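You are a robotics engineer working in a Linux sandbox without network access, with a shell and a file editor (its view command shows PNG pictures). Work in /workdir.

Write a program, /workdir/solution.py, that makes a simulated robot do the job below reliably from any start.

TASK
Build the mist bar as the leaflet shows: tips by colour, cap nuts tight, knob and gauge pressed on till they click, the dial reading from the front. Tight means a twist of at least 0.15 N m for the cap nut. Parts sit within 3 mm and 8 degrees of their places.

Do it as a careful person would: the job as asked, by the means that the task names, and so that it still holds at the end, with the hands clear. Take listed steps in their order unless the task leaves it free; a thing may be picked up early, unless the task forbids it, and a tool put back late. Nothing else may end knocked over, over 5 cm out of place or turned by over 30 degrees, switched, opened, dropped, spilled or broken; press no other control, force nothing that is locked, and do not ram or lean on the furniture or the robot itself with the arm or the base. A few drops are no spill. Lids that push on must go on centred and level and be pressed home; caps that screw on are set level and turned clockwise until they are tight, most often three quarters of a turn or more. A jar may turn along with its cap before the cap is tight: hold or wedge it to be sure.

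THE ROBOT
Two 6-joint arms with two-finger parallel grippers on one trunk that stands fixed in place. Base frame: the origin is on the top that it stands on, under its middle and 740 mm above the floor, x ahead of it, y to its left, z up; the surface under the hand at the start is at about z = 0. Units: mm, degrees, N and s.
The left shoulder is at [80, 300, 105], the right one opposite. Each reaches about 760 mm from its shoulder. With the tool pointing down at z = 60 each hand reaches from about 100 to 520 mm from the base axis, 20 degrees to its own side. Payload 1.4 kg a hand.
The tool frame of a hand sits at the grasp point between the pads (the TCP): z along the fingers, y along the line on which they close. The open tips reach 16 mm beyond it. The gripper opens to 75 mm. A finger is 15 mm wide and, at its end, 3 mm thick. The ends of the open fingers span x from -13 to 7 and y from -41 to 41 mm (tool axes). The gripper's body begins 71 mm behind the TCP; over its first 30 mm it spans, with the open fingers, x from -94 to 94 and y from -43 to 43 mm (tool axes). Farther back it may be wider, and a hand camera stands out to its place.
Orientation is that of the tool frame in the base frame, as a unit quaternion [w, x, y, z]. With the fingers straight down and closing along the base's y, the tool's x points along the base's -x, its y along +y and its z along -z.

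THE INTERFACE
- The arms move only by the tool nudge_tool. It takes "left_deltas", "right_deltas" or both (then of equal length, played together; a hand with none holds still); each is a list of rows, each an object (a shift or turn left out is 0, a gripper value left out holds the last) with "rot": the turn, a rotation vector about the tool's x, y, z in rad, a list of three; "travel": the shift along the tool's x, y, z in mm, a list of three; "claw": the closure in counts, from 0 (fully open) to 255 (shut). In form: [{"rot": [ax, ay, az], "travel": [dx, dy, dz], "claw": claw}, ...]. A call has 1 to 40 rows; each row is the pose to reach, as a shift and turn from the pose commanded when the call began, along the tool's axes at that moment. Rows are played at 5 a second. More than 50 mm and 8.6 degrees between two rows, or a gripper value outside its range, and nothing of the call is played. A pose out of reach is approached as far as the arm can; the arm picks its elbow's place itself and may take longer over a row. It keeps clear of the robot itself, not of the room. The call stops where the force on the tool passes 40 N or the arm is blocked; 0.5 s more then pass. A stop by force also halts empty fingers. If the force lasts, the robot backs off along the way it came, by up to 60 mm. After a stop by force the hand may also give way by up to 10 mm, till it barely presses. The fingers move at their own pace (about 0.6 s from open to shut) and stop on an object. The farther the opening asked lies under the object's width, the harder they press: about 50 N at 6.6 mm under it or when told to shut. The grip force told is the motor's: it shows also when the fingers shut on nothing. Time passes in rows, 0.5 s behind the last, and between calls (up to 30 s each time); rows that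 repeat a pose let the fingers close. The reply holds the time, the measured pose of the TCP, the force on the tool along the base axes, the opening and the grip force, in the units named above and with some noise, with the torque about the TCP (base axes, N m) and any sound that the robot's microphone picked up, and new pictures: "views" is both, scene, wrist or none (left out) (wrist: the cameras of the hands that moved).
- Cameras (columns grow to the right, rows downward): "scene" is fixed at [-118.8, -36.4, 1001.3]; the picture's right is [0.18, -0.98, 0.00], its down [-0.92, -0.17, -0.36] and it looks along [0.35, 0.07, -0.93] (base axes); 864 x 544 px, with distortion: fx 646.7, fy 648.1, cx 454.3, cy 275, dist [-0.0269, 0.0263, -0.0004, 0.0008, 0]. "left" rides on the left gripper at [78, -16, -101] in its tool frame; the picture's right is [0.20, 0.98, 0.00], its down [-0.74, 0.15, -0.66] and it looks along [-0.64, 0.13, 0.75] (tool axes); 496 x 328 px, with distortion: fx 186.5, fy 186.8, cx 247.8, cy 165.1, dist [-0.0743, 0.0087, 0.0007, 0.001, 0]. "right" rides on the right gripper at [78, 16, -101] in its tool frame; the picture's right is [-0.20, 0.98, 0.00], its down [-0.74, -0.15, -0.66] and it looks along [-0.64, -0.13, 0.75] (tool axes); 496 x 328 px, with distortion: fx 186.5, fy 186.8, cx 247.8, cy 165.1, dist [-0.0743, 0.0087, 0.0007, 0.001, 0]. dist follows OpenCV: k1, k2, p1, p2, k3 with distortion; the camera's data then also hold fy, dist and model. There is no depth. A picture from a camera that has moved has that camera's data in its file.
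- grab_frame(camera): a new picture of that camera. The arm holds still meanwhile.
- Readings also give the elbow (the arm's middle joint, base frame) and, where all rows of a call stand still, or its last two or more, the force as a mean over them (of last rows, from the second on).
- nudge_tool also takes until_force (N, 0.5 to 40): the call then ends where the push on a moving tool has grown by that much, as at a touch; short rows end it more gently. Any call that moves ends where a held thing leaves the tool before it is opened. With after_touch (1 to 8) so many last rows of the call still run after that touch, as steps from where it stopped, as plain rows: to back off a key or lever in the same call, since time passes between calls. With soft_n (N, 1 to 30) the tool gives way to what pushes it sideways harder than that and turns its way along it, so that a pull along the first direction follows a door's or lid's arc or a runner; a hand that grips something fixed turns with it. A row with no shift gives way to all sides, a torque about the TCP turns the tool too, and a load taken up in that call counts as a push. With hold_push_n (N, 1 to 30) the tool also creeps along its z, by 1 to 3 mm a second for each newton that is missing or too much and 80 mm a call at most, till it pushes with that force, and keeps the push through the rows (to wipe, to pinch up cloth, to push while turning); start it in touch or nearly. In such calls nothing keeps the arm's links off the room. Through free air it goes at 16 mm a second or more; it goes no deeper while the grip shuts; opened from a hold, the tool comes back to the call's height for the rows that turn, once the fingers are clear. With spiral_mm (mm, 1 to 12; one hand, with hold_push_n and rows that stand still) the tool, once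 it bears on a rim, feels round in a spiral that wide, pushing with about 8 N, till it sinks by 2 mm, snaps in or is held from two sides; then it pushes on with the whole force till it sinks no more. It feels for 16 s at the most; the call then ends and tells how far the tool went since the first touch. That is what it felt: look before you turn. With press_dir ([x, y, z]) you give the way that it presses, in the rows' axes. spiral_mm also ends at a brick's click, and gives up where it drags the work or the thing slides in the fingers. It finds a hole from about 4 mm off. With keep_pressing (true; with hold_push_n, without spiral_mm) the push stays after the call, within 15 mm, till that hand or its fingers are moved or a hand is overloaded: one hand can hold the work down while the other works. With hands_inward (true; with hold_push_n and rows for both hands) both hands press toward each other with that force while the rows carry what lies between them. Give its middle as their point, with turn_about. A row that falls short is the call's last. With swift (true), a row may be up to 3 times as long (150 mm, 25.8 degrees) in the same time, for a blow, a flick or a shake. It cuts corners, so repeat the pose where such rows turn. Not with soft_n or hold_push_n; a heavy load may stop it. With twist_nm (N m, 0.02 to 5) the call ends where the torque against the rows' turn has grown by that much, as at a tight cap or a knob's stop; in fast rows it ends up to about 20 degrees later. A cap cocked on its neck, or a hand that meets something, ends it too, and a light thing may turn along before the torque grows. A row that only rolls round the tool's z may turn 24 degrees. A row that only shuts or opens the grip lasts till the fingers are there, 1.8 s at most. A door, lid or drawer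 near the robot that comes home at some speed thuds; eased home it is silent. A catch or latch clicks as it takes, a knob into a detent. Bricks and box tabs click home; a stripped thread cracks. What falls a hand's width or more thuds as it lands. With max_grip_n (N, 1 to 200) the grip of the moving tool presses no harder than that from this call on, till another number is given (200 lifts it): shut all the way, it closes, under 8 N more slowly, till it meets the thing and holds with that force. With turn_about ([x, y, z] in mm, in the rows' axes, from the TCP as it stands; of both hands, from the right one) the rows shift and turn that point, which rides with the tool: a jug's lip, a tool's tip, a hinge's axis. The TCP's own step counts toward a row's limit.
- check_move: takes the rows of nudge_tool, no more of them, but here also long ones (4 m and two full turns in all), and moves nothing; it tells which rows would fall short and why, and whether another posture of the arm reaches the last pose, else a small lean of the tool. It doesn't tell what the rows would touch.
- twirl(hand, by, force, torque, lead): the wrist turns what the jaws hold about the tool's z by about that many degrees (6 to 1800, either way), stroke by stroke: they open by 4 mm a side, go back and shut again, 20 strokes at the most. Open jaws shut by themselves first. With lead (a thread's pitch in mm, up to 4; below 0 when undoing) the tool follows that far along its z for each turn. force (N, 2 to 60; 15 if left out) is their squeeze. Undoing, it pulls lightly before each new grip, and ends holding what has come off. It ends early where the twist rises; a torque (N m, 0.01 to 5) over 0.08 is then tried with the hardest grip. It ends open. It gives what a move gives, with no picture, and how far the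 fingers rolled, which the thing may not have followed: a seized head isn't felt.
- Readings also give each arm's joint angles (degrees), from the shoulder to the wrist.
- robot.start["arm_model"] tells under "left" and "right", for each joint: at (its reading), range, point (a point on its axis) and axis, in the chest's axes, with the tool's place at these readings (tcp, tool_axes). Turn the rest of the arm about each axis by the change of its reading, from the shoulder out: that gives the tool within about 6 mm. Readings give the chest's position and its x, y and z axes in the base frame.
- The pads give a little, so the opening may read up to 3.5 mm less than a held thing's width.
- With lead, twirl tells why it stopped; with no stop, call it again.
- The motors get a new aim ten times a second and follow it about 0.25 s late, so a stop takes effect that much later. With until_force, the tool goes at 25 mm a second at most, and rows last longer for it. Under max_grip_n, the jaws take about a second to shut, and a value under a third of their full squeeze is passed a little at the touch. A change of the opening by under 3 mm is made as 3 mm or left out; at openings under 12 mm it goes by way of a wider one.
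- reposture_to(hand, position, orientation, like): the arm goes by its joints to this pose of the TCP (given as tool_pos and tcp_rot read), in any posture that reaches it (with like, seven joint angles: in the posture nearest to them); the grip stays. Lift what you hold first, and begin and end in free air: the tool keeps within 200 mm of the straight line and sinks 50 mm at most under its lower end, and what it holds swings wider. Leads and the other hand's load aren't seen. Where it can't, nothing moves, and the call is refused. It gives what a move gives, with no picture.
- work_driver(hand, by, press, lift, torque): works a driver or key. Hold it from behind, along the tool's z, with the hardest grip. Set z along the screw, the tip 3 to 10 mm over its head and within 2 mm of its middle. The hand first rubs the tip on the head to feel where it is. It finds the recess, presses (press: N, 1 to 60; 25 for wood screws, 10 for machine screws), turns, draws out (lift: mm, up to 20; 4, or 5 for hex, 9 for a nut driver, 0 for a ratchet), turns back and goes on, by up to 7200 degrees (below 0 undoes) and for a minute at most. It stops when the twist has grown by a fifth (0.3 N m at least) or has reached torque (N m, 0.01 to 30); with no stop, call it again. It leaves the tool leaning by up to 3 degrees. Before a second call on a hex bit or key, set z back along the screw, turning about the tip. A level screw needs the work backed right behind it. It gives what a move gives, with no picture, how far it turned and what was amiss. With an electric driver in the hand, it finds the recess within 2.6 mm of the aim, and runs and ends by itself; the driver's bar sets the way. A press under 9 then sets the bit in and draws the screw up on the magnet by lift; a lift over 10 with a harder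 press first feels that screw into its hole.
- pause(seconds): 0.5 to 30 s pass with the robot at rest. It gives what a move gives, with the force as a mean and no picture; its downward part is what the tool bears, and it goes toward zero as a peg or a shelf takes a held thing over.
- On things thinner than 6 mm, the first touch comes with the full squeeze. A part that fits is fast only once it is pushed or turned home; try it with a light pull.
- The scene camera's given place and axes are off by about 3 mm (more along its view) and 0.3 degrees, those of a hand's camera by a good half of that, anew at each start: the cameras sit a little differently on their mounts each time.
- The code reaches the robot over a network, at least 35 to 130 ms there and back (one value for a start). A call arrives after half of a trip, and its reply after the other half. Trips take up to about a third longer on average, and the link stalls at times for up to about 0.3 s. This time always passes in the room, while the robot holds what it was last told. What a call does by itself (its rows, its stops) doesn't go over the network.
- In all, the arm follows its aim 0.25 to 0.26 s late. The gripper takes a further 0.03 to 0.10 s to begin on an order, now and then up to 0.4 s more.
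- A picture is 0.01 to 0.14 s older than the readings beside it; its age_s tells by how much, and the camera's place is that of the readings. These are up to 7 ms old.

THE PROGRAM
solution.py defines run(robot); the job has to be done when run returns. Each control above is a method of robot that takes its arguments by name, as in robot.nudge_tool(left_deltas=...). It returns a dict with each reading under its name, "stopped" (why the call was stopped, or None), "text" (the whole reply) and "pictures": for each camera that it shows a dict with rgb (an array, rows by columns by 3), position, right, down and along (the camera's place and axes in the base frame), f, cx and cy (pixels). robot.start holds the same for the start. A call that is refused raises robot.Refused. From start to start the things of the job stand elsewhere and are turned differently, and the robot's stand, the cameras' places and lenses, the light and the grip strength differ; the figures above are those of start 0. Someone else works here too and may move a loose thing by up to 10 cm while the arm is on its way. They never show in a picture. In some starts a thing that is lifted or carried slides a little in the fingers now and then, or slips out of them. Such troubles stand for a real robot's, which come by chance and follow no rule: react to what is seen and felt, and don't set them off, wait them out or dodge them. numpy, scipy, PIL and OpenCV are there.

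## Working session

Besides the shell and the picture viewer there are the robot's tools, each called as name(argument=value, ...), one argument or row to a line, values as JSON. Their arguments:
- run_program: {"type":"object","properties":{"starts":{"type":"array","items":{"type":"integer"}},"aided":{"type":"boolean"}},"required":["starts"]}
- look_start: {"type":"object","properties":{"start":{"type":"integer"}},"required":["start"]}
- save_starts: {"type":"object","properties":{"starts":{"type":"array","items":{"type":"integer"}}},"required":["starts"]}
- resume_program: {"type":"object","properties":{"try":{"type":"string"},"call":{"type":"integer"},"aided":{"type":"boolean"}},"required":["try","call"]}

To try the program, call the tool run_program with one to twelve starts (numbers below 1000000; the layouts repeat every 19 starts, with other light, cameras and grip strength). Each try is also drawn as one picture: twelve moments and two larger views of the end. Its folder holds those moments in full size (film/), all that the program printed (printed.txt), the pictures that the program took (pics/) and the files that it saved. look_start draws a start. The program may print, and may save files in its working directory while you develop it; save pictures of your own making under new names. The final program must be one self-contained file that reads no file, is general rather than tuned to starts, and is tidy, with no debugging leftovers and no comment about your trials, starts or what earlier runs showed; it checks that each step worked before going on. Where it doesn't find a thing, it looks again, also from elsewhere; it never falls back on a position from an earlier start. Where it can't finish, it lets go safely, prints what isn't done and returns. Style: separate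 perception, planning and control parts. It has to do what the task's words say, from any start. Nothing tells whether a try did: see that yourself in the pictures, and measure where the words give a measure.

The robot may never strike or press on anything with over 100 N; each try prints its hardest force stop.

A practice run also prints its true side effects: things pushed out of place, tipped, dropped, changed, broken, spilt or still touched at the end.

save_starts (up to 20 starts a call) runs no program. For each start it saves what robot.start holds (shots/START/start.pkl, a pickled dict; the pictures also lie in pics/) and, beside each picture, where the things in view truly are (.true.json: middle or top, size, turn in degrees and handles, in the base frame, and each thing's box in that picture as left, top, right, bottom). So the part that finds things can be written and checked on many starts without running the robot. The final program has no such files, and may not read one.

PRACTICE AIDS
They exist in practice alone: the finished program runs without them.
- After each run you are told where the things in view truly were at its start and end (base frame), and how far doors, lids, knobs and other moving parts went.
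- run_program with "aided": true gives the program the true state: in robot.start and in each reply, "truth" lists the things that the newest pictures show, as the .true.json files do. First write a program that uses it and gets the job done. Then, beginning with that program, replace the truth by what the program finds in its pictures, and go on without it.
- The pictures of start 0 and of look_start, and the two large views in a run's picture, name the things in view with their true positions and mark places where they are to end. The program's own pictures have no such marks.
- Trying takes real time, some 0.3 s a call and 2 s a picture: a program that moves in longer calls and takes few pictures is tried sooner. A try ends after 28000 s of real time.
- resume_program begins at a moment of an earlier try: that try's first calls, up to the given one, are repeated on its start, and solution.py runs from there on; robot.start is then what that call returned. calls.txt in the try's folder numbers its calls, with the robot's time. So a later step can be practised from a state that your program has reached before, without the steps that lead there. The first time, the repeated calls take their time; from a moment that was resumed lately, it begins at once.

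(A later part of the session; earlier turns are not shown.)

```bash
cd /workdir; cat src/a_geometry.py src/b_models.py
```

```text
"""Builds the mist bar with a two-armed robot.

The joint readings are some degrees off, so the program first calibrates both
arms against the bar and then steers each grasp and insertion by the hand cameras.

Parts of this file: geometry, models, perception, planning, control, the job.
Lengths are in mm, angles in radians, and poses are 4 x 4 matrices.
"""
import contextlib
import itertools
from dataclasses import dataclass, field
from functools import cached_property, lru_cache
from operator import itemgetter

import cv2
import numpy as np
from scipy import ndimage
from scipy.optimize import linear_sum_assignment
from scipy.spatial import ConvexHull
from scipy.spatial.transform import Rotation

# =============================================================================
# Geometry
# =============================================================================

X_AXIS, Y_AXIS, Z_AXIS = np.eye(3)
rad, deg, norm = np.radians, np.degrees, np.linalg.norm


def unit(v):
    return v / np.maximum(norm(v, axis=-1, keepdims=True), 1e-12)


def wrap(angle):
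    return (angle + np.pi) % (2 * np.pi) - np.pi


def turn(vector):
    """Rotation matrix of a rotation vector."""
    return cv2.Rodrigues(np.asarray(vector, float))[0]


def turn_vector(matrix):
    return Rotation.from_matrix(matrix).as_rotvec()


def turn_onto(a, b):
    """The smallest rotation that takes the unit vector a to the unit vector b."""
    axis = np.cross(a, b)
    if norm(axis) < 1e-9:
        return np.eye(3) if a @ b > 0 else turn(np.pi * unit(np.cross(a, np.roll(a, 1) + 0.1)))
    return turn(unit(axis) * angle_between(a, b))


def angle_between(a, b):
    return np.arctan2(norm(np.cross(a, b)), a @ b)


def heading_of(v):
    return np.arctan2(v[..., 1], v[..., 0])


def squared_up(rows):
    """The rotation whose axes are nearest to three rounded unit vectors."""
    return Rotation.from_matrix(np.array(rows, float).T).as_matrix()


def pose(position=(0, 0, 0), rotation=None):
    result = np.eye(4)
    result[:3, 3] = position
    if rotation is not None:
        result[:3, :3] = rotation
    return result


def flat_pose(x, y, yaw, z=0.0):
    return pose((x, y, z), turn(yaw * Z_AXIS))


def inverse(frame):
    return pose(-frame[:3, 3] @ frame[:3, :3], frame[:3, :3].T)


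def apply(frame, points):
    return np.asarray(points, float) @ frame[:3, :3].T + frame[:3, 3]


def shifted(frames, shift):
    result = np.array(frames)
    result[..., :3, 3] += shift
    return result


def raised(frames, height):
    return shifted(frames, height * Z_AXIS)


def moved(frame, step):
    """The frame shifted by step[:3] and turned about its own origin by step[3:]."""
    return pose(frame[:3, 3] + step[:3], turn(step[3:]) @ frame[:3, :3])


def step_between(start, end):
    """The step for which moved(start, step) is end."""
    return np.r_[end[:3, 3] - start[:3, 3], turn_vector(end[:3, :3] @ start[:3, :3].T)]


def flat_distance(a, b):
    return norm(np.asarray(a)[..., :2] - np.asarray(b)[..., :2], axis=-1)


def points_along(start, end, gap):
    """Points about `gap` apart between two ends, and their common direction."""
    count = max(1, int(round(norm(end - start) / gap)))
    share = (np.arange(count)[:, None] + 0.5) / count
    return start + share * (end - start), np.tile(unit(end - start), (count, 1))


def jacobian(function, x, delta=1e-4):
    value = function(x)
    return value, np.stack([(function(x + e) - value) / delta for e in delta * np.eye(len(x))], -1)


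class Turned:
    """A solid of revolution about z.

    Each row of the profile is a radius, a height and the material of the band
    that leads there from the row before.
    """

    def __init__(self, *rows):
        self.profile = np.array([row[:2] for row in rows], float)
        self.materials = [row[2] for row in rows[1:]]
        self.radius = self.profile[:, 0].max()
        self.bottom, self.top = self.profile[:, 1].min(), self.profile[:, 1].max()
        self.middle = np.array([0, 0, (self.bottom + self.top) / 2])
        self.bound = np.hypot(self.radius, (self.top - self.bottom) / 2)
        radii, heights = np.linspace(self.profile[:-1], self.profile[1:], 20).T
        self.weight_height = np.average(heights, weights=radii ** 2 * np.diff(self.profile[:, 1])[:, None])
        (r0, z0), (r1, z1) = self.profile[:-1].T, self.profile[1:].T
        z1 = np.where(z1 == z0, z0 + 0.01, z1)  # a flat ring counts as a very flat cone
        self.slope = (r1 - r0) / (z1 - z0)
        self.start = r0, z0
        self.span = np.minimum(z0, z1), np.maximum(z0, z1)

    def cast(self, eye, rays):
        """Distance along each unit ray to the surface (inf for a miss), and the band hit."""
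        level = self.start[0] + self.slope * (eye[2] - self.start[1])
        rise = self.slope * rays[:, 2:]
        a = (rays[:, :2] ** 2).sum(1, keepdims=True) - rise ** 2
        b = (rays[:, :2] @ eye[:2])[:, None] - level * rise
        with np.errstate(invalid="ignore", divide="ignore"):
            root = np.sqrt(b * b - a * (eye[:2] @ eye[:2] - level ** 2))
            distance = np.stack([-b - root, -b + root]) / a
            height = eye[2] + distance * rays[:, 2:]
            hit = (distance > 0) & (height >= self.span[0]) & (height <= self.span[1])
        distance = np.where(hit, distance, np.inf).min(0)
        return distance.min(1), distance.argmin(1)

    def edges(self, eye, gap):
        """Points and directions along the rims, and along the silhouette as seen from `eye`."""
        pieces = []
        for r, z in np.unique(self.profile[self.profile[:, 0] > 1], axis=0):
            angle = np.linspace(0, 2 * np.pi, max(8, int(2 * np.pi * r / gap)), endpoint=False)
            ring = np.c_[np.cos(angle), np.sin(angle), 0 * angle]
            pieces.append((r * ring + z * Z_AXIS, np.cross(Z_AXIS, ring)))
        aside = max(norm(eye[:2]), 1e-6)
        for (r0, z0), (r1, z1) in zip(self.profile, self.profile[1:]):
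            lean = (r0 + (r1 - r0) * (eye[2] - z0) / (z1 - z0)) / aside if z1 - z0 > 1.5 else 1
            if abs(lean) < 0.95:
                for angle in heading_of(eye) + np.arccos(lean) * np.array([-1, 1]):
                    out = np.array([np.cos(angle), np.sin(angle), 0])
                    pieces.append(points_along(r0 * out + z0 * Z_AXIS, r1 * out + z1 * Z_AXIS,
                                               gap * norm(eye) / aside))
        return tuple(map(np.vstack, zip(*pieces)))

    def rims_of(self, material):
        """The radius and height of both rims of each band of a material."""
        bands = np.flatnonzero(np.array(self.materials) == material)
        return self.profile[np.r_[bands, bands + 1]]

    def rests(self):
        """The ways in which it rests firmly on a level surface, or stands on its foot: each a lean and its middle's height."""
        section = np.vstack([self.profile, self.profile * (-1, 1)]) - (0, self.weight_height)
        hull = ConvexHull(section)
        for ends, (out, up, offset) in zip(section[hull.simplices], hull.equations):
            reach = ends @ (-up, out)
            if up < -0.999 or out > -1e-6 and min(-reach.min(), reach.max()) > 0.25 * -offset:
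                yield abs(np.arctan2(out, -up)), up * (self.weight_height - self.middle[2]) - offset

    def distance(self, points):
        """Signed distance from the enclosing cylinder."""
        beside = norm(points[..., :2], axis=-1) - self.radius
        beyond = np.abs(points[..., 2] - self.middle[2]) - (self.top - self.bottom) / 2
        return np.maximum(beside, beyond)


class Convex:
    """The convex hull of some corners."""

    def __init__(self, corners):
        self.corners = np.array(corners, float)
        self.hull = ConvexHull(self.corners)
        self.planes = np.unique(self.hull.equations.round(6), axis=0)
        self.middle = self.corners.mean(0)
        self.bound = norm(self.corners - self.middle, axis=1).max()

    def cast(self, eye, rays):
        slope = rays @ self.planes[:, :3].T
        with np.errstate(invalid="ignore", divide="ignore"):
            distance = -(self.planes[:, :3] @ eye + self.planes[:, 3]) / slope
        enter = np.where(slope < 0, distance, -np.inf).max(1)
        leave = np.where(slope >= 0, distance, np.inf).min(1)
        return np.where((enter < leave) & (enter > 0), enter, np.inf), np.zeros(len(rays), int)

    def edges(self, eye, gap):
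        """Points and directions along the silhouette as seen from `eye`."""
        facing = self.hull.equations[:, :3] @ eye + self.hull.equations[:, 3] > 0
        faces, sides = np.nonzero(facing[:, None] & ~facing[self.hull.neighbors])
        pieces = [points_along(*self.corners[np.delete(self.hull.simplices[face], side)], gap)
                  for face, side in zip(faces, sides)]
        return tuple(map(np.vstack, zip(*pieces)))

    def distance(self, points):
        """Signed distance from the nearest face's plane."""
        return (points @ self.planes[:, :3].T + self.planes[:, 3]).max(-1)

    def surface(self, gap):
        """Points that cover the surface, at most about `gap` apart."""
        points = [self.corners[self.hull.vertices]]
        for triangle in self.corners[self.hull.simplices]:
            count = int(np.ceil(norm(triangle - np.roll(triangle, 1, 0), axis=1).max() / gap))
            weights = [(i, j, count - i - j) for i in range(count + 1) for j in range(count + 1 - i)]
            points.append(np.array(weights) @ triangle / count)
        points = np.vstack(points)
        _, kept = np.unique((points / gap).round(), axis=0, return_index=True)
        return np.vstack([self.corners[self.hull.vertices], points[kept]])


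def box(xs, ys, zs):
    return Convex(list(itertools.product(xs, ys, zs)))


def cylinder(radius, height):
    return Turned((0, 0), (radius, 0, None), (radius, height, None), (0, height, None))


def clearances(points, solids, most=30.0):
    """The distance of each point from some solids, each given with its pose; `most` if it is farther."""
    flat = points.reshape(-1, 3)
    least, low, high = np.full(len(flat), most), flat.min(0), flat.max(0)
    for solid, frame in solids:
        middle, reach = apply(frame, solid.middle), solid.bound + most
        if norm(middle - middle.clip(low, high)) < reach:
            near = np.flatnonzero(((flat - middle) ** 2).sum(1) < reach ** 2)
            least[near] = np.minimum(least[near], solid.distance(apply(inverse(frame), flat[near])))
    return least.reshape(points.shape[:-1])


# =============================================================================
# Models of the parts, the fixtures and the robot
# =============================================================================

@dataclass(frozen=True)
class Grip:
    """How the fingers take a part."""
    height: float   # of the place where the pads take it, from its foot
    depth: float    # how far the fingertips reach beyond that place
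    width: float
    force: float
    setback: float = 0.0  # by how much that place lies toward the broad side of the pads


@dataclass(frozen=True)
class Fit:
    """The heights of a part's foot on its way onto the bar."""
    entry: float    # where it stands on a rim if it is off centre
    release: float  # where the hand lets go
    seat: float


@dataclass(frozen=True, eq=False)
class Kind:
    """A kind of part. Its frame has z along its axis, from its foot up."""
    name: str
    count: int
    colours: tuple  # the materials by which it is found
    grip: Grip
    fit: Fit
    shape: Turned
    flange: Turned = None  # what stands out beyond the grip, and is in the way of the fingers
    socket: float = None   # the radius of the hole in its foot, where little else tells foot from top


TIP_COLOURS = ("red", "yellow", "blue")
TIPS = {colour: Kind(colour + " tip", 1, (colour,), Grip(10, 3, 11.5, 25), Fit(62, 57, 57), Turned(
    (0, 12), (3.6, 12, colour), (3.6, 0, colour), (8.4, 0, colour), (8.4, 2.5, colour), (5.6, 2.5, colour),
    (5.6, 14, colour), (3.7, 17.8, colour), (0, 17.8, colour)), cylinder(8.4, 2.5)) for colour in TIP_COLOURS}
STRAINER = Kind("strainer", 3, ("green",), Grip(24.5, 5, 17, 25), Fit(48, 33, 26), Turned(
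    (0, 0), (4.3, 0, "steel"), (5.8, 1.6, "steel"), (5.8, 21.2, "steel"), (8.3, 21.2, "green"), (8.3, 26.6, "green"),
    (3.4, 26.6, "green"), (3.3, 34.8, "green"), (0, 34.8, "green")))
SEAL = Kind("seal", 3, ("black",), Grip(2, 2.4, 17, 14), Fit(62, 54, 53), Turned(
    (3.7, 0), (8.5, 0, "black"), (8.5, 3.7, "black"), (3.7, 3.7, "black"), (3.7, 0, "black")))
NUT = Kind("cap nut", 3, ("black",), Grip(18, 5, 32, 30, 2), Fit(48, 41, 37.5), Turned(
    (11.5, 0), (15.7, 0, "black"), (15.7, 24.7, "black"), (6, 24.7, "black"), (6, 22, "black"), (11.5, 22, "black"),
    (11.5, 0, "black")), socket=11.5)
SPOOL = Kind("spool", 1, ("brass",), Grip(21, 5, 14, 30), Fit(48, 35, 22), Turned(
    (0, 0.5), (6.7, 0.5, "brass"), (6.9, 5.7, "brass"), (6.9, 7.7, "black"), (6.9, 17.8, "brass"), (6.9, 19.8, "black"),
    (6.9, 26, "brass"), (3, 26, "brass"), (3, 38, "brass"), (0, 38, "brass")))
KNOB = Kind("knob", 1, ("orange",), Grip(11, 6, 34, 45), Fit(60, 48, 48), Turned(
    (0, 0), (16.5, 0, "orange"), (16.5, 15.5, "orange"), (15, 18, "orange"), (0, 18, "orange")), socket=4)
GAUGE = Kind("gauge", 1, ("white", "brass"), Grip(30, 8, 40, 45), Fit(48, 34, 34), Turned(
    (0, 0), (3.7, 0, "brass"), (4.8, 2, "brass"), (4.8, 14, "brass"), (8.5, 14, "brass"), (8.5, 21, "brass"),
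    (20, 22, "steel"), (19.8, 37.5, "steel"), (0, 37.5, "white")))
NEEDLE_ANGLE = rad(133)  # from the top of the dial, which is the gauge's x
KINDS = (GAUGE, KNOB, NUT, STRAINER, *TIPS.values(), SPOOL, SEAL)
FASTENED = NUT, KNOB, GAUGE  # the others drop into place

# The bar's frame lies on the table under its middle, with x away from the robot.
BAR_TOP, PORT_TOP = 33.0, 47.0
VALVE_PORT, NOZZLE_PORTS, GAUGE_PORT = 0, (1, 2, 3), 4
PORT_PLACES = np.array([(7, y, PORT_TOP) for y in (125, 60, 0, -60, -125)])
PORT_SHAPES = [Turned(foot, (*shoulder, "brass"), (bore, 0, "brass"), (bore, -30, "brass")) for foot, shoulder, bore in (
    ((12.3, -14), (12.3, -0.2), 7.7), *[((11, -12.3), (10.2, 1.5), 6.5)] * 3, ((12.3, -14), (12.3, 0), 5.8))]
PATCH_PLACES = np.array([(-18.5, y, BAR_TOP) for y in (60, 0, -60)])
BAR_BLOCKS = [box((-25, 25), (-160, 160), (0, BAR_TOP)), box((16, 62), (82, 102), (0, 46)),
              box((16, 62), (-102, -82), (0, 46)), box((-9, 9), (160, 195), (0, 25))]


@dataclass(frozen=True)
class BoardLayout:
    """What a board carries. Its x runs along its length, and its raised strip lies at positive y."""
    holes: list   # the open ones in the strip
    pegs: list    # each a solid with its pose
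    seats: list   # each a kind and where its foot is when the board holds it


BOARD_SIZE, STRIP_TOP = (170, 100), 14
BOARD_BLOCKS = [(box((-85, 85), (-50, 50), (0, 4)), pose()), (box((-85, 85), (6, 50), (0, STRIP_TOP)), pose())]
BOARD_LAYOUTS = [
    BoardLayout([(x, 28, STRIP_TOP) for x in (-55, 0, 55)], [(cylinder(3, 17), pose((x, -26, 0))) for x in (-55, 0, 55)],
                [(SEAL, (x, -26, 12)) for x in (-55, 0, 55)]),
    BoardLayout([(-45, 28, STRIP_TOP)], [(cylinder(3, 12), pose((x, -32, 0))) for x in (-55, 0, 55)],
                [(GAUGE, (40, 28, 4))])]

# The leaflet leans back from its lower edge, which runs along its frame's y.
LEAFLET_WIDTH = 420
LEAFLET_BLOCK = Convex([(x, y, z) for y in (-LEAFLET_WIDTH / 2, LEAFLET_WIDTH / 2)
                        for x, z in ((0, 0), (195, 0), (130, 265), (195, 265))])

TABLE_HALF_WIDTH = 600  # the bar is in the table's middle
MAST, ARM_BASE = cylinder(52, 1000), (cylinder(56, 160), box((-37, 37), (-101, 101), (0, 4)))

# The gripper, in the tool's frame. A finger's pad lies in the plane y = 0.
FINGER_REACH = 15.5
FINGERTIP = [(6.6, 0, 14.8), (-4.8, 0, 15), (6.6, 2.7, 14.8), (-4.8, 2.7, 15),
             (6.6, 0, -12), (-27, 0, -12), (6.8, 7.3, -12), (-12, 7.3, -12)]
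FINGER_SHANK = FINGERTIP[4:] + [(7, 0, -62), (-76, 0, -62), (7, 28, -62), (-76, 14, -62)]
FINGERS = {side: [Convex(np.array(corners) * (1, side, 1)) for corners in (FINGERTIP, FINGER_SHANK)]
           for side in (-1, 1)}
GRIPPER_BLOCKS = [box((-94, 8), (-45, 45), (-145, -69)), box((-100, 12), (-55, 55), (-260, -145))]
CAMERA_BLOCK = box((-16, 16), (-16, 16), (-26, 4))  # in the camera's frame


def gripper_solids(opening):
    """The gripper's solids, each with its pose in the tool's frame."""
    fingers = [(piece, pose(side * opening / 2 * Y_AXIS)) for side in FINGERS for piece in FINGERS[side]]
    return fingers + [(block, pose()) for block in GRIPPER_BLOCKS]


class Arm:
    """The joints of one arm, and how its true pose differs from what its motors read.

    `errors` holds the offset of each joint, the TCP's remaining shift in the
    start posture, the shift and turn of the camera on its mount, and how much
    more than usual the big joints and the wrist sag under the arm's weight.
    """

    OFFSETS, SHIFT, MOUNT, SOFTNESS = slice(0, 6), slice(6, 9), slice(9, 15), slice(15, 17)
    ERROR_SPREAD = np.r_[rad([0.5, 0.4, 0.4, 3.5, 2.5, 2.0]), [2.5] * 3, [1.7] * 3, [rad(0.17)] * 3, 0.3, 0.3]
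    PLAY = rad([0.09, 0.04, 0.04, 0.1, 0.1, 0.07])      # what no calibration takes out
    LINK_MASSES = np.array([0, 1.5, 1.0, 0.5, 0.4, 0.9])  # kg
    GIVE = rad([0, 0.05, 0.06, 0.47, 0.75, 0])           # per N m, unseen by the motors
    STIFFNESS = np.array([80, 80, 80, 10, 10, 10])       # N m per radian between a motor and its aim

    def __init__(self, model, chest, mount):
        real = [i for i, axis in enumerate(model["axis"]) if norm(axis) > 0.5]
        self.real = real
        self.home = rad(model["at"])[real]
        self.limits = rad(model["range"])[real].T
        self.points = apply(chest, model["point"])[real]
        self.axes = unit(np.array(model["axis"])[real] @ chest[:3, :3].T)
        self.home_tool = chest @ pose(model["tcp"], squared_up(model["tool_axes"]))
        self.twists = np.zeros((6, 4, 4))
        self.twists[:, :3, :3] = np.cross(np.eye(3), self.axes[:, None])
        self.twists[:, :3, 3] = np.cross(self.points, self.axes)
        self.base = self.points[0] * (1, 1, 0)
        self.nominal_mount = mount
        self.errors = np.zeros(len(self.ERROR_SPREAD))

    def chain(self, joints):
        """The tool's pose as read, and a point and the direction of each joint's axis."""
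        angle = (joints - self.home)[..., None, None]
        steps = np.eye(4) + np.sin(angle) * self.twists + (1 - np.cos(angle)) * (self.twists @ self.twists)
        frames = np.stack(list(itertools.accumulate(np.moveaxis(steps, -3, 0), np.matmul)), -3)
        points = (frames[..., :3, :3] @ self.points[..., None])[..., 0] + frames[..., :3, 3]
        return frames[..., -1, :, :] @ self.home_tool, points, (frames[..., :3, :3] @ self.axes[..., None])[..., 0]

    def read_tool(self, joints):
        return self.chain(joints)[0]

    def true_joints(self, joints, errors):
        tool, points, axes = self.chain(joints)
        hand = points[..., 5:, :] + 40 * tool[..., None, :3, 2]
        centres = np.concatenate([(points[..., :-1, :] + points[..., 1:, :]) / 2, hand], -2)
        moments = np.cumsum((self.LINK_MASSES[:, None] * centres)[..., ::-1, :], -2)[..., ::-1, :]
        levers = moments - np.cumsum(self.LINK_MASSES[::-1])[::-1, None] * points
        torques = (np.cross(levers, -9.81e-3 * Z_AXIS) * axes).sum(-1)
        return joints + errors[self.OFFSETS] + torques * self.GIVE * (1 + np.repeat(errors[self.SOFTNESS], 3))

    def drift(self, errors):
        """The shift that leaves the TCP's reading about right in the start posture."""
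        return errors[self.SHIFT] + (self.home_tool - self.read_tool(self.true_joints(self.home, errors)))[:3, 3]

    def tool(self, joints, errors=None):
        """The tool's true pose at these joint readings."""
        errors = self.errors if errors is None else errors
        return shifted(self.read_tool(self.true_joints(joints, errors)), self.drift(errors))

    def mount(self, errors=None):
        """The camera's true pose in the tool's frame."""
        return moved(self.nominal_mount, (self.errors if errors is None else errors)[self.MOUNT])

    def lead_for(self, joints, force, twist=0.0):
        """How far the joints' aim must lead them for the TCP to exert a force (N) and an upward twist (N m)."""
        tool, points, axes = self.chain(self.true_joints(joints, self.errors))
        return (np.cross(axes, tool[:3, 3] - points) @ force / 1000 + twist * axes[:, 2]) / self.STIFFNESS

    def usable_limits(self):
        """Readings between which both the controller and the true joints allow a joint to go."""
        offsets = self.errors[self.OFFSETS]
        return self.limits[0] - np.minimum(offsets, 0), self.limits[1] - np.maximum(offsets, 0)

    def posture_for(self, targets):
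        """Rough joints for tool poses that point more or less down."""
        azimuth = heading_of(targets[..., :3, 3] - self.base)
        joints = np.broadcast_to(self.home, azimuth.shape + (6,)).copy()
        joints[..., 0] += self.axes[0, 2] * wrap(azimuth - heading_of(self.points[3] - self.base))
        facing = heading_of(np.cross(targets[..., :3, 1], Z_AXIS))
        joints[..., 5] = wrap(facing - azimuth).clip(*self.limits[:, 5])
        return joints

    def solve_read(self, targets, joints, limits, rounds=14):
        """Joints within the limits whose readings come nearest to the targets; position counts most."""
        joints = np.array(joints)
        for _ in range(rounds):
            tool, points, axes = self.chain(joints)
            miss = np.concatenate([(targets - tool)[..., :3, 3], 15 * np.cross(
                tool[..., :3, :3], targets[..., :3, :3], axis=-2).sum(-1)], -1)
            if np.abs(miss).max() < 1e-3:
                break
            moves = np.concatenate([np.cross(axes, tool[..., None, :3, 3] - points), 30 * axes], -1)
            for _ in range(2):
                normal = moves @ np.swapaxes(moves, -1, -2) + np.eye(6)
                step = np.linalg.solve(normal, moves @ miss[..., None])[..., 0]
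                pinned = ((joints <= limits[0]) & (step < 0)) | ((joints >= limits[1]) & (step > 0))
                if not pinned.any():
                    break
                moves = moves * ~pinned[..., None]
            step /= np.maximum(1, np.abs(step).max(-1, keepdims=True) / 0.4)
            joints = (joints + step).clip(*limits)
        return joints

    def solve(self, targets, joints=None):
        """Joint readings at which the tool truly comes nearest to the targets."""
        joints = self.posture_for(targets) if joints is None else joints
        targets, (low, high) = shifted(targets, -self.drift(self.errors)), self.usable_limits()
        for rounds in (14, 3):
            error = self.true_joints(joints, self.errors) - joints
            joints = self.solve_read(targets, joints + error, (low + error, high + error), rounds) - error
        return joints
```

```bash
cd /workdir; cat src/c_pictures.py src/d_calibration.py
```

```text
# =============================================================================
# Perception: pictures, colours and outlines
# =============================================================================

# Colours as log(red / green), log(blue / green) and log brightness, each relative to the table's.
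PALETTE = [
    ("table", 0.0, 0.0, 0.0), ("table", 0.0, 0.0, -0.5),
    ("grey", 0.31, 0.21, 0.39), ("grey", 0.31, 0.21, 0.15), ("white", 0.34, 0.15, 0.7),
    ("black", 0.32, 0.19, -0.5), ("black", 0.25, 0.14, -1.2), ("steel", 0.17, 0.09, -0.15),
    ("green", -0.4, -0.36, -0.25), ("orange", 0.9, -0.62, 0.0), ("orange", 0.9, -0.62, -0.7),
    ("red", 1.25, 0.1, -0.35), ("blue", -0.1, 0.75, -0.25), ("yellow", 0.48, -1.15, 0.1),
    ("brass", 0.52, -0.62, -0.1), ("brass", 0.45, -0.7, -0.9), ("brass", 0.15, -0.8, -0.7)]
COLOURS = list(dict.fromkeys(entry[0] for entry in PALETTE))
BRIGHTNESS_WEIGHT = 0.4
# How much a pixel of another colour still speaks for a material.
LOOK_ALIKES = {"yellow": {"brass": 0.7}, "brass": {"yellow": 0.8, "black": 0.3, "steel": 0.2, "orange": 0.4},
               "steel": {"grey": 0.8, "black": 0.6, "white": 0.5, "table": 0.3}, "white": {"grey": 0.3, "steel": 0.2},
               "black": {"steel": 0.3}, "orange": {"brass": 0.4}}


@lru_cache(maxsize=None)
def credit_for(material):
    """For each colour, how well it fits a material, from 0 to 1."""
    return np.array([1.0 if colour == material else LOOK_ALIKES.get(material, {}).get(colour, 0.0)
                     for colour in COLOURS], "f4")


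class Lens:
    """Maps between points in a camera's frame and its pixels."""

    def __init__(self, data):
        self.focal = np.array([data["f"], data["fy"]])
        self.centre = np.array([data["cx"], data["cy"]])
        self.distortion = np.array(data["dist"], float)
        self.height, self.width = data["rgb"].shape[:2]
        matrix = np.array([[data["f"], 0, data["cx"]], [0, data["fy"], data["cy"]], [0, 0, 1]])
        grid = np.mgrid[:self.height, :self.width][::-1].reshape(2, -1).T.astype(float)
        plane = cv2.undistortPoints(grid[:, None], matrix, self.distortion)[:, 0]
        self.rays = unit(np.c_[plane, np.ones(len(plane))]).reshape(self.height, self.width, 3)

    def pixels(self, points):
        depth = np.maximum(points[..., 2], 1e-3)
        x, y = points[..., 0] / depth, points[..., 1] / depth
        k1, k2, p1, p2, k3 = self.distortion
        square = np.minimum(x * x + y * y, 6.0)
        gain = 1 + square * (k1 + square * (k2 + square * k3))
        bent = np.stack([x * gain + 2 * p1 * x * y + p2 * (square + 2 * x * x),
                         y * gain + 2 * p2 * x * y + p1 * (square + 2 * y * y)], -1)
        return bent.clip(-9, 9) * self.focal + self.centre

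    def ray(self, pixel):
        return unit(np.array([ndimage.map_coordinates(self.rays[..., i], np.c_[pixel[::-1]], order=1, mode="nearest")[0]
                              for i in range(3)]))

    def shows(self, pixels, margin=0):
        return ((pixels >= margin) & (pixels <= np.array([self.width, self.height]) - 1 - margin)).all(-1)


class Picture:
    """A hand camera's picture. Its pose follows the arm's newest calibration."""

    def __init__(self, rgb, lens, arm, joints, opening):
        self.rgb, self.lens, self.arm, self.joints, self.opening = rgb, lens, arm, joints, opening
        self.play, self.placed_by = np.zeros(6), None

    @property
    def camera(self):
        if self.placed_by is not self.arm.errors:
            self.placed_by, self.place = self.arm.errors, self.arm.tool(self.joints + self.play) @ self.arm.mount()
        return self.place

    @property
    def tool(self):
        return self.camera @ inverse(self.arm.mount())

    @property
    def eye(self):
        return self.camera[:3, 3]

    def pixels(self, points):
        return self.lens.pixels((np.asarray(points, float) - self.eye) @ self.camera[:3, :3])

    def ray(self, pixel):
        return self.camera[:3, :3] @ self.lens.ray(pixel)

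    def at_height(self, pixel, height):
        """The point at that height which the pixel shows."""
        ray = self.ray(pixel)
        return self.eye + ray * (height - self.eye[2]) / min(ray[2], -0.05)

    def mm_per_pixel(self, point):
        return norm(point - self.eye) / self.lens.focal[0]

    def gripper(self):
        tool = self.tool
        return [(solid, tool @ frame) for solid, frame in gripper_solids(self.opening)]

    @cached_property
    def table_colour(self):
        sample = self.rgb[::3, ::3].reshape(-1, 3).astype("f4")
        greenish = (sample[:, 1] > 1.15 * sample[:, 0]) & (sample[:, 1] > 1.03 * sample[:, 2]) & (sample[:, 1] > 40)
        rough = np.median(sample[greenish], 0) if greenish.sum() > 50 else np.array([80, 112, 92], "f4")
        return rough.astype("f4")

    @cached_property
    def colours(self):
        """The index in COLOURS of each pixel."""
        logs = np.log((cv2.GaussianBlur(self.rgb.astype("f4"), (0, 0), 0.6) + 4) / (self.table_colour + 4))
        features = logs @ np.array([[1, -1, 0], [0, -1, 1], [BRIGHTNESS_WEIGHT / 3] * 3], "f4").T
        samples = np.array([entry[1:] for entry in PALETTE], "f4") * (1, 1, BRIGHTNESS_WEIGHT)
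        nearest = (features @ samples.T - (samples ** 2).sum(1) / 2).argmax(-1)
        return np.array([COLOURS.index(entry[0]) for entry in PALETTE], "u1")[nearest]


@lru_cache(maxsize=12)
def smoothed(picture):
    """The picture at a standard brightness, and the products of its gradients."""
    image = cv2.GaussianBlur(picture.rgb.astype("f4"), (0, 0), 0.6) * (110 / picture.table_colour[1])
    across, down = cv2.Sobel(image, cv2.CV_32F, 1, 0) / 8, cv2.Sobel(image, cv2.CV_32F, 0, 1) / 8
    return image, np.dstack([(across * across).sum(2), (across * down).sum(2), (down * down).sum(2)])


def nearest_hit(eye, rays, solids):
    """Distance along each ray to the first of some solids, each given with its pose."""
    nearest = np.full(len(rays), np.inf)
    for solid, frame in solids:
        towards = apply(frame, solid.middle) - eye
        near = np.flatnonzero(towards @ towards - np.maximum(rays @ towards, 0) ** 2 < solid.bound ** 2)
        if len(near):
            distance, _ = solid.cast(apply(inverse(frame), eye), rays[near] @ frame[:3, :3])
            nearest[near] = np.minimum(nearest[near], distance)
    return nearest


@dataclass
class Outline:
    """The visible edges of a solid at some pose, as a picture should show them."""
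    points: np.ndarray    # in the solid's frame
    pixels: np.ndarray
    normals: np.ndarray
    share: float          # of the edges that nothing else hides


def outline_of(picture, solid, frame, others):
    gap = 1.5 * picture.mm_per_pixel(apply(frame, solid.middle))
    points, tangents = solid.edges(apply(inverse(frame), picture.eye), gap)
    placed = apply(frame, points)
    rays, distances = unit(placed - picture.eye), norm(placed - picture.eye, axis=1)
    pixels = picture.pixels(placed)
    along = unit(picture.pixels(apply(frame, points + 0.01 * tangents)) - pixels)
    own = nearest_hit(picture.eye, rays, [(solid, frame)]) > distances - 1.0
    clear = own & picture.lens.shows(pixels, 5)
    for side in (-1, 1):
        beside = unit(rays + side * 1.2 / picture.lens.focal[0] * picture.camera[:3, 0])
        clear &= nearest_hit(picture.eye, beside, others) > distances - 1.5
    return Outline(points[clear], pixels[clear], along[clear, ::-1] * (1, -1), clear.sum() / max(own.sum(), 1))


def edge_scores(picture, outline, reach):
    """For each whole-pixel shift up to `reach`, how well the picture's edges follow the outline (-1 to 1)."""
    shifts = np.arange(-reach, reach + 1)
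    columns, rows = outline.pixels.round().astype(int).T
    products = smoothed(picture)[1][(rows[:, None, None] + shifts[:, None]).clip(0, picture.lens.height - 1),
                                    (columns[:, None, None] + shifts).clip(0, picture.lens.width - 1)]
    x, y = outline.normals.T
    across = np.einsum("nijk,nk->nij", products, np.c_[x * x, 2 * x * y, y * y].astype("f4"))
    whole = products[..., 0] + products[..., 2]
    return ((2 * across - whole) / (whole + 50)).mean(0)


def edge_offsets(picture, pixels, normals, reach=1.5):
    """How far along its normal the picture's edge lies from each pixel, and how distinct it is (0 to 1)."""
    steps = np.arange(-reach - 1, reach + 1.01, 0.5)
    lines = pixels[:, None] + steps[:, None] * normals[:, None]
    along = 0.6 * normals[:, None, ::-1] * (1, -1)
    profiles = sum(cv2.remap(smoothed(picture)[0], (lines + side * along).astype("f4"), None, cv2.INTER_CUBIC)
                   for side in (-1, 1)) / 2
    slopes = norm(profiles[:, 2:] - profiles[:, :-2], axis=2)
    before, here, after = slopes[:, :-2], slopes[:, 1:-1], slopes[:, 2:]
    merit = np.sqrt(here) * ((here >= before) & (here >= after)) * np.exp(-0.75 * (steps[2:-2] / reach) ** 2)
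    best = np.arange(len(pixels)), merit.argmax(1)
    between = 0.25 * (before - after)[best] / np.minimum((before - 2 * here + after)[best], -1e-6)
    weights = ((here[best] - 4) / 14).clip(0, 1) * (merit[best] > 0)
    return steps[2:-2][best[1]] + between.clip(-0.25, 0.25), weights


def colour_scores(picture, shape, frame, others, reach):
    """For each whole-pixel shift up to `reach`, how well the colours fit a part at that pose (up to 1)."""
    middle = apply(frame, shape.middle)
    size = int(1.5 * shape.bound / picture.mm_per_pixel(middle)) + 4
    column, row = picture.pixels(middle).round().astype(int)
    rows, columns = (np.arange(at - size - reach, at + size + reach + 1).clip(0, count - 1)
                     for at, count in ((row, picture.lens.height), (column, picture.lens.width)))
    inner = np.ix_(rows[reach:len(rows) - reach], columns[reach:len(columns) - reach])
    rays = picture.lens.rays[inner].reshape(-1, 3) @ picture.camera[:3, :3].T
    distance, bands = shape.cast(apply(inverse(frame), picture.eye), rays @ frame[:3, :3])
    square = (2 * size + 1,) * 2
    inside = np.isfinite(distance).reshape(square)
    behind = np.where(np.isfinite(distance), distance - 1.5, norm(middle - picture.eye) + shape.bound)
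    free = (nearest_hit(picture.eye, rays, others) > behind).reshape(square)
    shown, seen = inside & free, picture.colours[np.ix_(rows, columns)]
    scores, total = np.zeros((2 * reach + 1,) * 2, "f4"), 0
    for material in set(shape.materials):
        mine = (np.array(shape.materials)[bands] == material).reshape(square) & shown
        if material == "steel":  # it mirrors its surroundings, so it tells little
            weights = 0.35 * mine
        else:
            weights = mine - 0.8 * (ndimage.binary_dilation(mine, iterations=4) & free & ~ndimage.binary_dilation(inside))
        scores += cv2.matchTemplate(credit_for(material)[seen], weights.astype("f4"), cv2.TM_CCORR)
        total += weights[mine].sum()
    return scores / max(total, 1)


@dataclass
class Sighting:
    """Where a picture shows the middle of a solid."""
    picture: Picture
    point: np.ndarray       # where that middle was expected
    pixel: np.ndarray
    precision: np.ndarray   # inverse covariance of the pixel
    edge_score: float
    colour_score: float
    share: float

    @property
    def score(self):
        return self.edge_score + self.colour_score


def sight(picture, solid, frame, others, reach, least_share=0.3):
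    """Looks for a solid up to `reach` pixels from where it should be; None if too little of it is in view."""
    middle = apply(frame, solid.middle)
    if not picture.lens.shows(picture.pixels(middle), 6):
        return None
    outline = outline_of(picture, solid, frame, others)
    if outline.share < least_share or len(outline.pixels) < 10:
        return None
    edges = edge_scores(picture, outline, reach)
    colours = colour_scores(picture, solid, frame, others, reach) if isinstance(solid, Turned) else 0 * edges
    best = np.unravel_index((edges + colours).argmax(), edges.shape)
    shift = np.array(best[::-1], float) - reach
    for _ in range(2):
        offsets, weights = edge_offsets(picture, outline.pixels + shift, outline.normals)
        step = np.zeros(2)
        for _ in range(4):
            trust = weights / (1 + ((offsets - outline.normals @ step) / 0.7) ** 2)
            information = outline.normals.T @ (trust[:, None] * outline.normals) + np.eye(2)
            step = np.linalg.solve(information, outline.normals.T @ (trust * offsets))
        shift += step
    precision = np.linalg.inv(0.5 * np.linalg.inv(information) + 0.12 ** 2 * np.eye(2))
    return Sighting(picture, middle, picture.pixels(middle) + shift, precision,
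                    float(edges[best]), float(colours[best]), outline.share)


def match(picture, shape, frame, others):
    """How well a part at exactly this pose explains the picture's edges and colours (up to 2)."""
    outline = outline_of(picture, shape, frame, others)
    if len(outline.pixels) < 10:
        return 0.0
    offsets, weights = edge_offsets(picture, outline.pixels, outline.normals)
    return (weights * np.exp(-(offsets / 0.6) ** 2 / 2)).mean() + colour_scores(picture, shape, frame, others, 0)[0, 0]


def fitted(picture, shape, frame, others, motions):
    """The pose near `frame` whose outline lies on the picture's edges.

    `motions` are the steps that the pose may take, each of about its likely size.
    """
    amounts = np.zeros(len(motions))
    for reach in (2.5, 1.5, 1.5):
        outline = outline_of(picture, shape, moved(frame, amounts @ motions), others)
        if len(outline.pixels) < 10:
            break
        offsets, weights = edge_offsets(picture, outline.pixels, outline.normals, reach)
        _, slopes = jacobian(lambda each: (picture.pixels(apply(moved(frame, each @ motions), outline.points))
                                           * outline.normals).sum(1), amounts)
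        step = 0 * amounts
        for _ in range(4):
            trust = weights / (1 + ((offsets - slopes @ step) / 0.7) ** 2)
            step = np.linalg.solve(slopes.T @ (trust[:, None] * slopes) + np.eye(len(step)),
                                   slopes.T @ (trust * offsets) - amounts)
        amounts = amounts + step
    return moved(frame, amounts @ motions)


def pivot(frame, point, axis):
    """The step of a frame that turns it about an axis through a point, by the axis' length."""
    return np.r_[np.cross(axis, frame[:3, 3] - point), axis]


# =============================================================================
# Perception: finding the bar and calibrating the arms
# =============================================================================

@dataclass(eq=False)
class Fixture:
    """Something on the table that is not to be moved."""
    blocks: list   # solids, each with its pose in the fixture's frame
    pose: np.ndarray
    layout: BoardLayout = None

    def solids(self):
        return [(solid, self.pose @ frame) for solid, frame in self.blocks]


@dataclass(eq=False)
class Mark:
    """A point of a thing (or, with no thing, of the tool) and where a picture shows it."""
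    thing: object
    point: np.ndarray
    picture: Picture
    pixel: np.ndarray
    precision: np.ndarray


def adjust(marks, rounds=4):
    """Fits the arms' errors, each picture's joint play and the things' places to the marks."""
    pictures = list(dict.fromkeys(mark.picture for mark in marks))
    arms = list(dict.fromkeys(picture.arm for picture in pictures))
    things = list(dict.fromkeys(mark.thing for mark in marks if mark.thing))
    spreads = [Arm.ERROR_SPREAD] * len(arms) + [Arm.PLAY] * len(pictures) + [np.array([30, 30, 0.2])] * len(things)
    ends = np.cumsum([len(spread) for spread in spreads])
    slots = {owner: np.arange(end - len(spread), end)
             for owner, spread, end in zip(arms + pictures + things, spreads, ends)}
    for _ in range(rounds):
        normal = np.diag(np.concatenate(spreads) ** -2.0)
        pull = -normal @ np.concatenate([arm.errors for arm in arms] + [picture.play for picture in pictures]
                                        + [np.zeros(3 * len(things))])
        for arm in arms:
            own = [picture for picture in pictures if picture.arm is arm]
            for picture, variants in zip(own, varied_poses(arm, own)):
                for mark in (mark for mark in marks if mark.picture is picture):
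                    miss, slopes = mark_slopes(mark, *variants)
                    weight = mark.precision / (1 + miss @ mark.precision @ miss / 9)
                    used = np.concatenate([slots[owner] for owner in (arm, picture, mark.thing) if owner])
                    normal[np.ix_(used, used)] += slopes.T @ weight @ slopes
                    pull[used] += slopes.T @ weight @ miss
        step = np.linalg.solve(normal, pull)
        for arm in arms:
            arm.errors = arm.errors + step[slots[arm]]
        for picture in pictures:
            picture.play = picture.play + step[slots[picture]]
        for thing in things:
            x, y, yaw = step[slots[thing]]
            thing.pose = moved(thing.pose, np.array([x, y, 0, 0, 0, yaw]))


NUDGE = 1e-4  # the step of numerical derivatives


def varied_poses(arm, pictures):
    """For each picture, the tool's and the mount's poses: as they are, then with each unknown nudged."""
    joints = np.array([picture.joints + picture.play for picture in pictures])
    errors = arm.errors + NUDGE * np.eye(len(arm.errors) + 1, len(arm.errors), -1)
    tools = [arm.tool(joints, each) for each in errors] + [arm.tool(joints + each) for each in NUDGE * np.eye(6)]
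    mounts = np.array([arm.mount(each) for each in errors] + [arm.mount()] * 6)
    return [(each, mounts) for each in np.stack(tools, 1)]


def mark_slopes(mark, tools, mounts):
    """How far a mark lies from its predicted pixel, and how that pixel moves with each unknown."""
    cameras, points = mounts, np.tile(mark.point, (len(mounts), 1))
    if mark.thing:
        place = apply(mark.thing.pose, mark.point)
        nudges = NUDGE * np.array([X_AXIS, Y_AXIS, np.cross(Z_AXIS, place - mark.thing.pose[:3, 3])])
        cameras = np.concatenate([tools @ mounts, [tools[0] @ mounts[0]] * 3])
        points = place + np.vstack([0 * points, nudges])
    pixels = mark.picture.lens.pixels(np.einsum("ni,nij->nj", points - cameras[:, :3, 3], cameras[:, :3, :3]))
    return mark.pixel - pixels[0], (pixels[1:] - pixels[0]).T / NUDGE


def finger_marks(picture):
    """The fingertips, which tell how the camera sits on its mount."""
    marks = []
    for side, (tip, _) in FINGERS.items():
        frame = pose(side * picture.opening / 2 * Y_AXIS)
        other = [(piece, picture.tool @ inverse(frame)) for piece in FINGERS[-side]]
        seen = sight(picture, tip, picture.tool @ frame, other, 8)
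        if seen and seen.edge_score > 0.25:
            marks.append(Mark(None, apply(frame, tip.middle), picture, seen.pixel, seen.precision))
    return marks


def stripes_in(picture):
    """Coloured patches of about the size of those on the bar, as (colour, middle, direction)."""
    stripes = []
    for colour in TIP_COLOURS:
        mask = credit_for(colour)[picture.colours] > 0.5
        labels, _ = ndimage.label(mask)
        for number, area in enumerate(ndimage.find_objects(labels), 1):
            rows, columns = np.nonzero(labels[area] == number)
            rays = picture.lens.rays[rows + area[0].start, columns + area[1].start] @ picture.camera[:3, :3].T
            if len(rows) < 25 or rays[:, 2].max() > -0.3:
                continue
            points = picture.eye + rays * (BAR_TOP - picture.eye[2]) / rays[:, 2:]
            variances, directions = np.linalg.eigh(np.cov(points[:, :2].T))
            width, length = np.sqrt(12 * variances.clip(0))
            if 25 < length < 58 and 5 < width < 0.55 * length:
                stripes.append((colour, points.mean(0), directions[:, 1]))
    return stripes


def patch_row_in(picture):
    """The bar's three patches from left to right as (colour, middle), if the picture shows them all."""
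    for row in itertools.combinations(stripes_in(picture), 3):
        row = sorted(row, key=lambda stripe: -stripe[1][1])
        left, middle, right = (stripe[1] for stripe in row)
        if (len({stripe[0] for stripe in row}) == 3 and abs(norm(left - right) - 120) < 22
                and norm((left + right) / 2 - middle) < 9
                and all(abs(stripe[2] @ unit(left - right)[:2]) > 0.9 for stripe in row)):
            return [stripe[:2] for stripe in row]
    return None


def find_bar(pictures):
    """The bar, the colours of its patches and rough marks for them; None if no picture shows the patches."""
    rows = {picture: row for picture in pictures if (row := patch_row_in(picture))}
    if not rows:
        return None
    orders = [tuple(colour for colour, _ in row) for row in rows.values()]
    colours = max(orders, key=orders.count)
    rows = {picture: row for (picture, row), order in zip(rows.items(), orders) if order == colours}
    places = np.median([[middle for _, middle in row] for row in rows.values()], 0)
    heading = flat_pose(*places[1, :2], heading_of(places[0] - places[2]) - np.pi / 2)
    blocks = [(block, pose()) for block in BAR_BLOCKS] + list(zip(PORT_SHAPES, map(pose, PORT_PLACES)))
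    bar = Fixture(blocks, heading @ pose(-PATCH_PLACES[1] * (1, 1, 0)))
    marks = [Mark(bar, place, picture, picture.pixels(middle), np.eye(2) / 1.5 ** 2)
             for picture, row in rows.items() for place, (_, middle) in zip(PATCH_PLACES, row)]
    return bar, colours, marks


def port_marks(picture, bar, reach):
    """The bar's empty ports, as far as the picture shows them."""
    marks = []
    for shape, place in zip(PORT_SHAPES, PORT_PLACES):
        others = picture.gripper() + [(solid, frame) for solid, frame in bar.solids() if solid is not shape]
        seen = sight(picture, shape, bar.pose @ pose(place), others, reach)
        if seen and seen.share > 0.5 and seen.edge_score > 0.25 and seen.colour_score > 0.4:
            marks.append(Mark(bar, place + shape.middle, picture, seen.pixel, seen.precision))
    return marks
```

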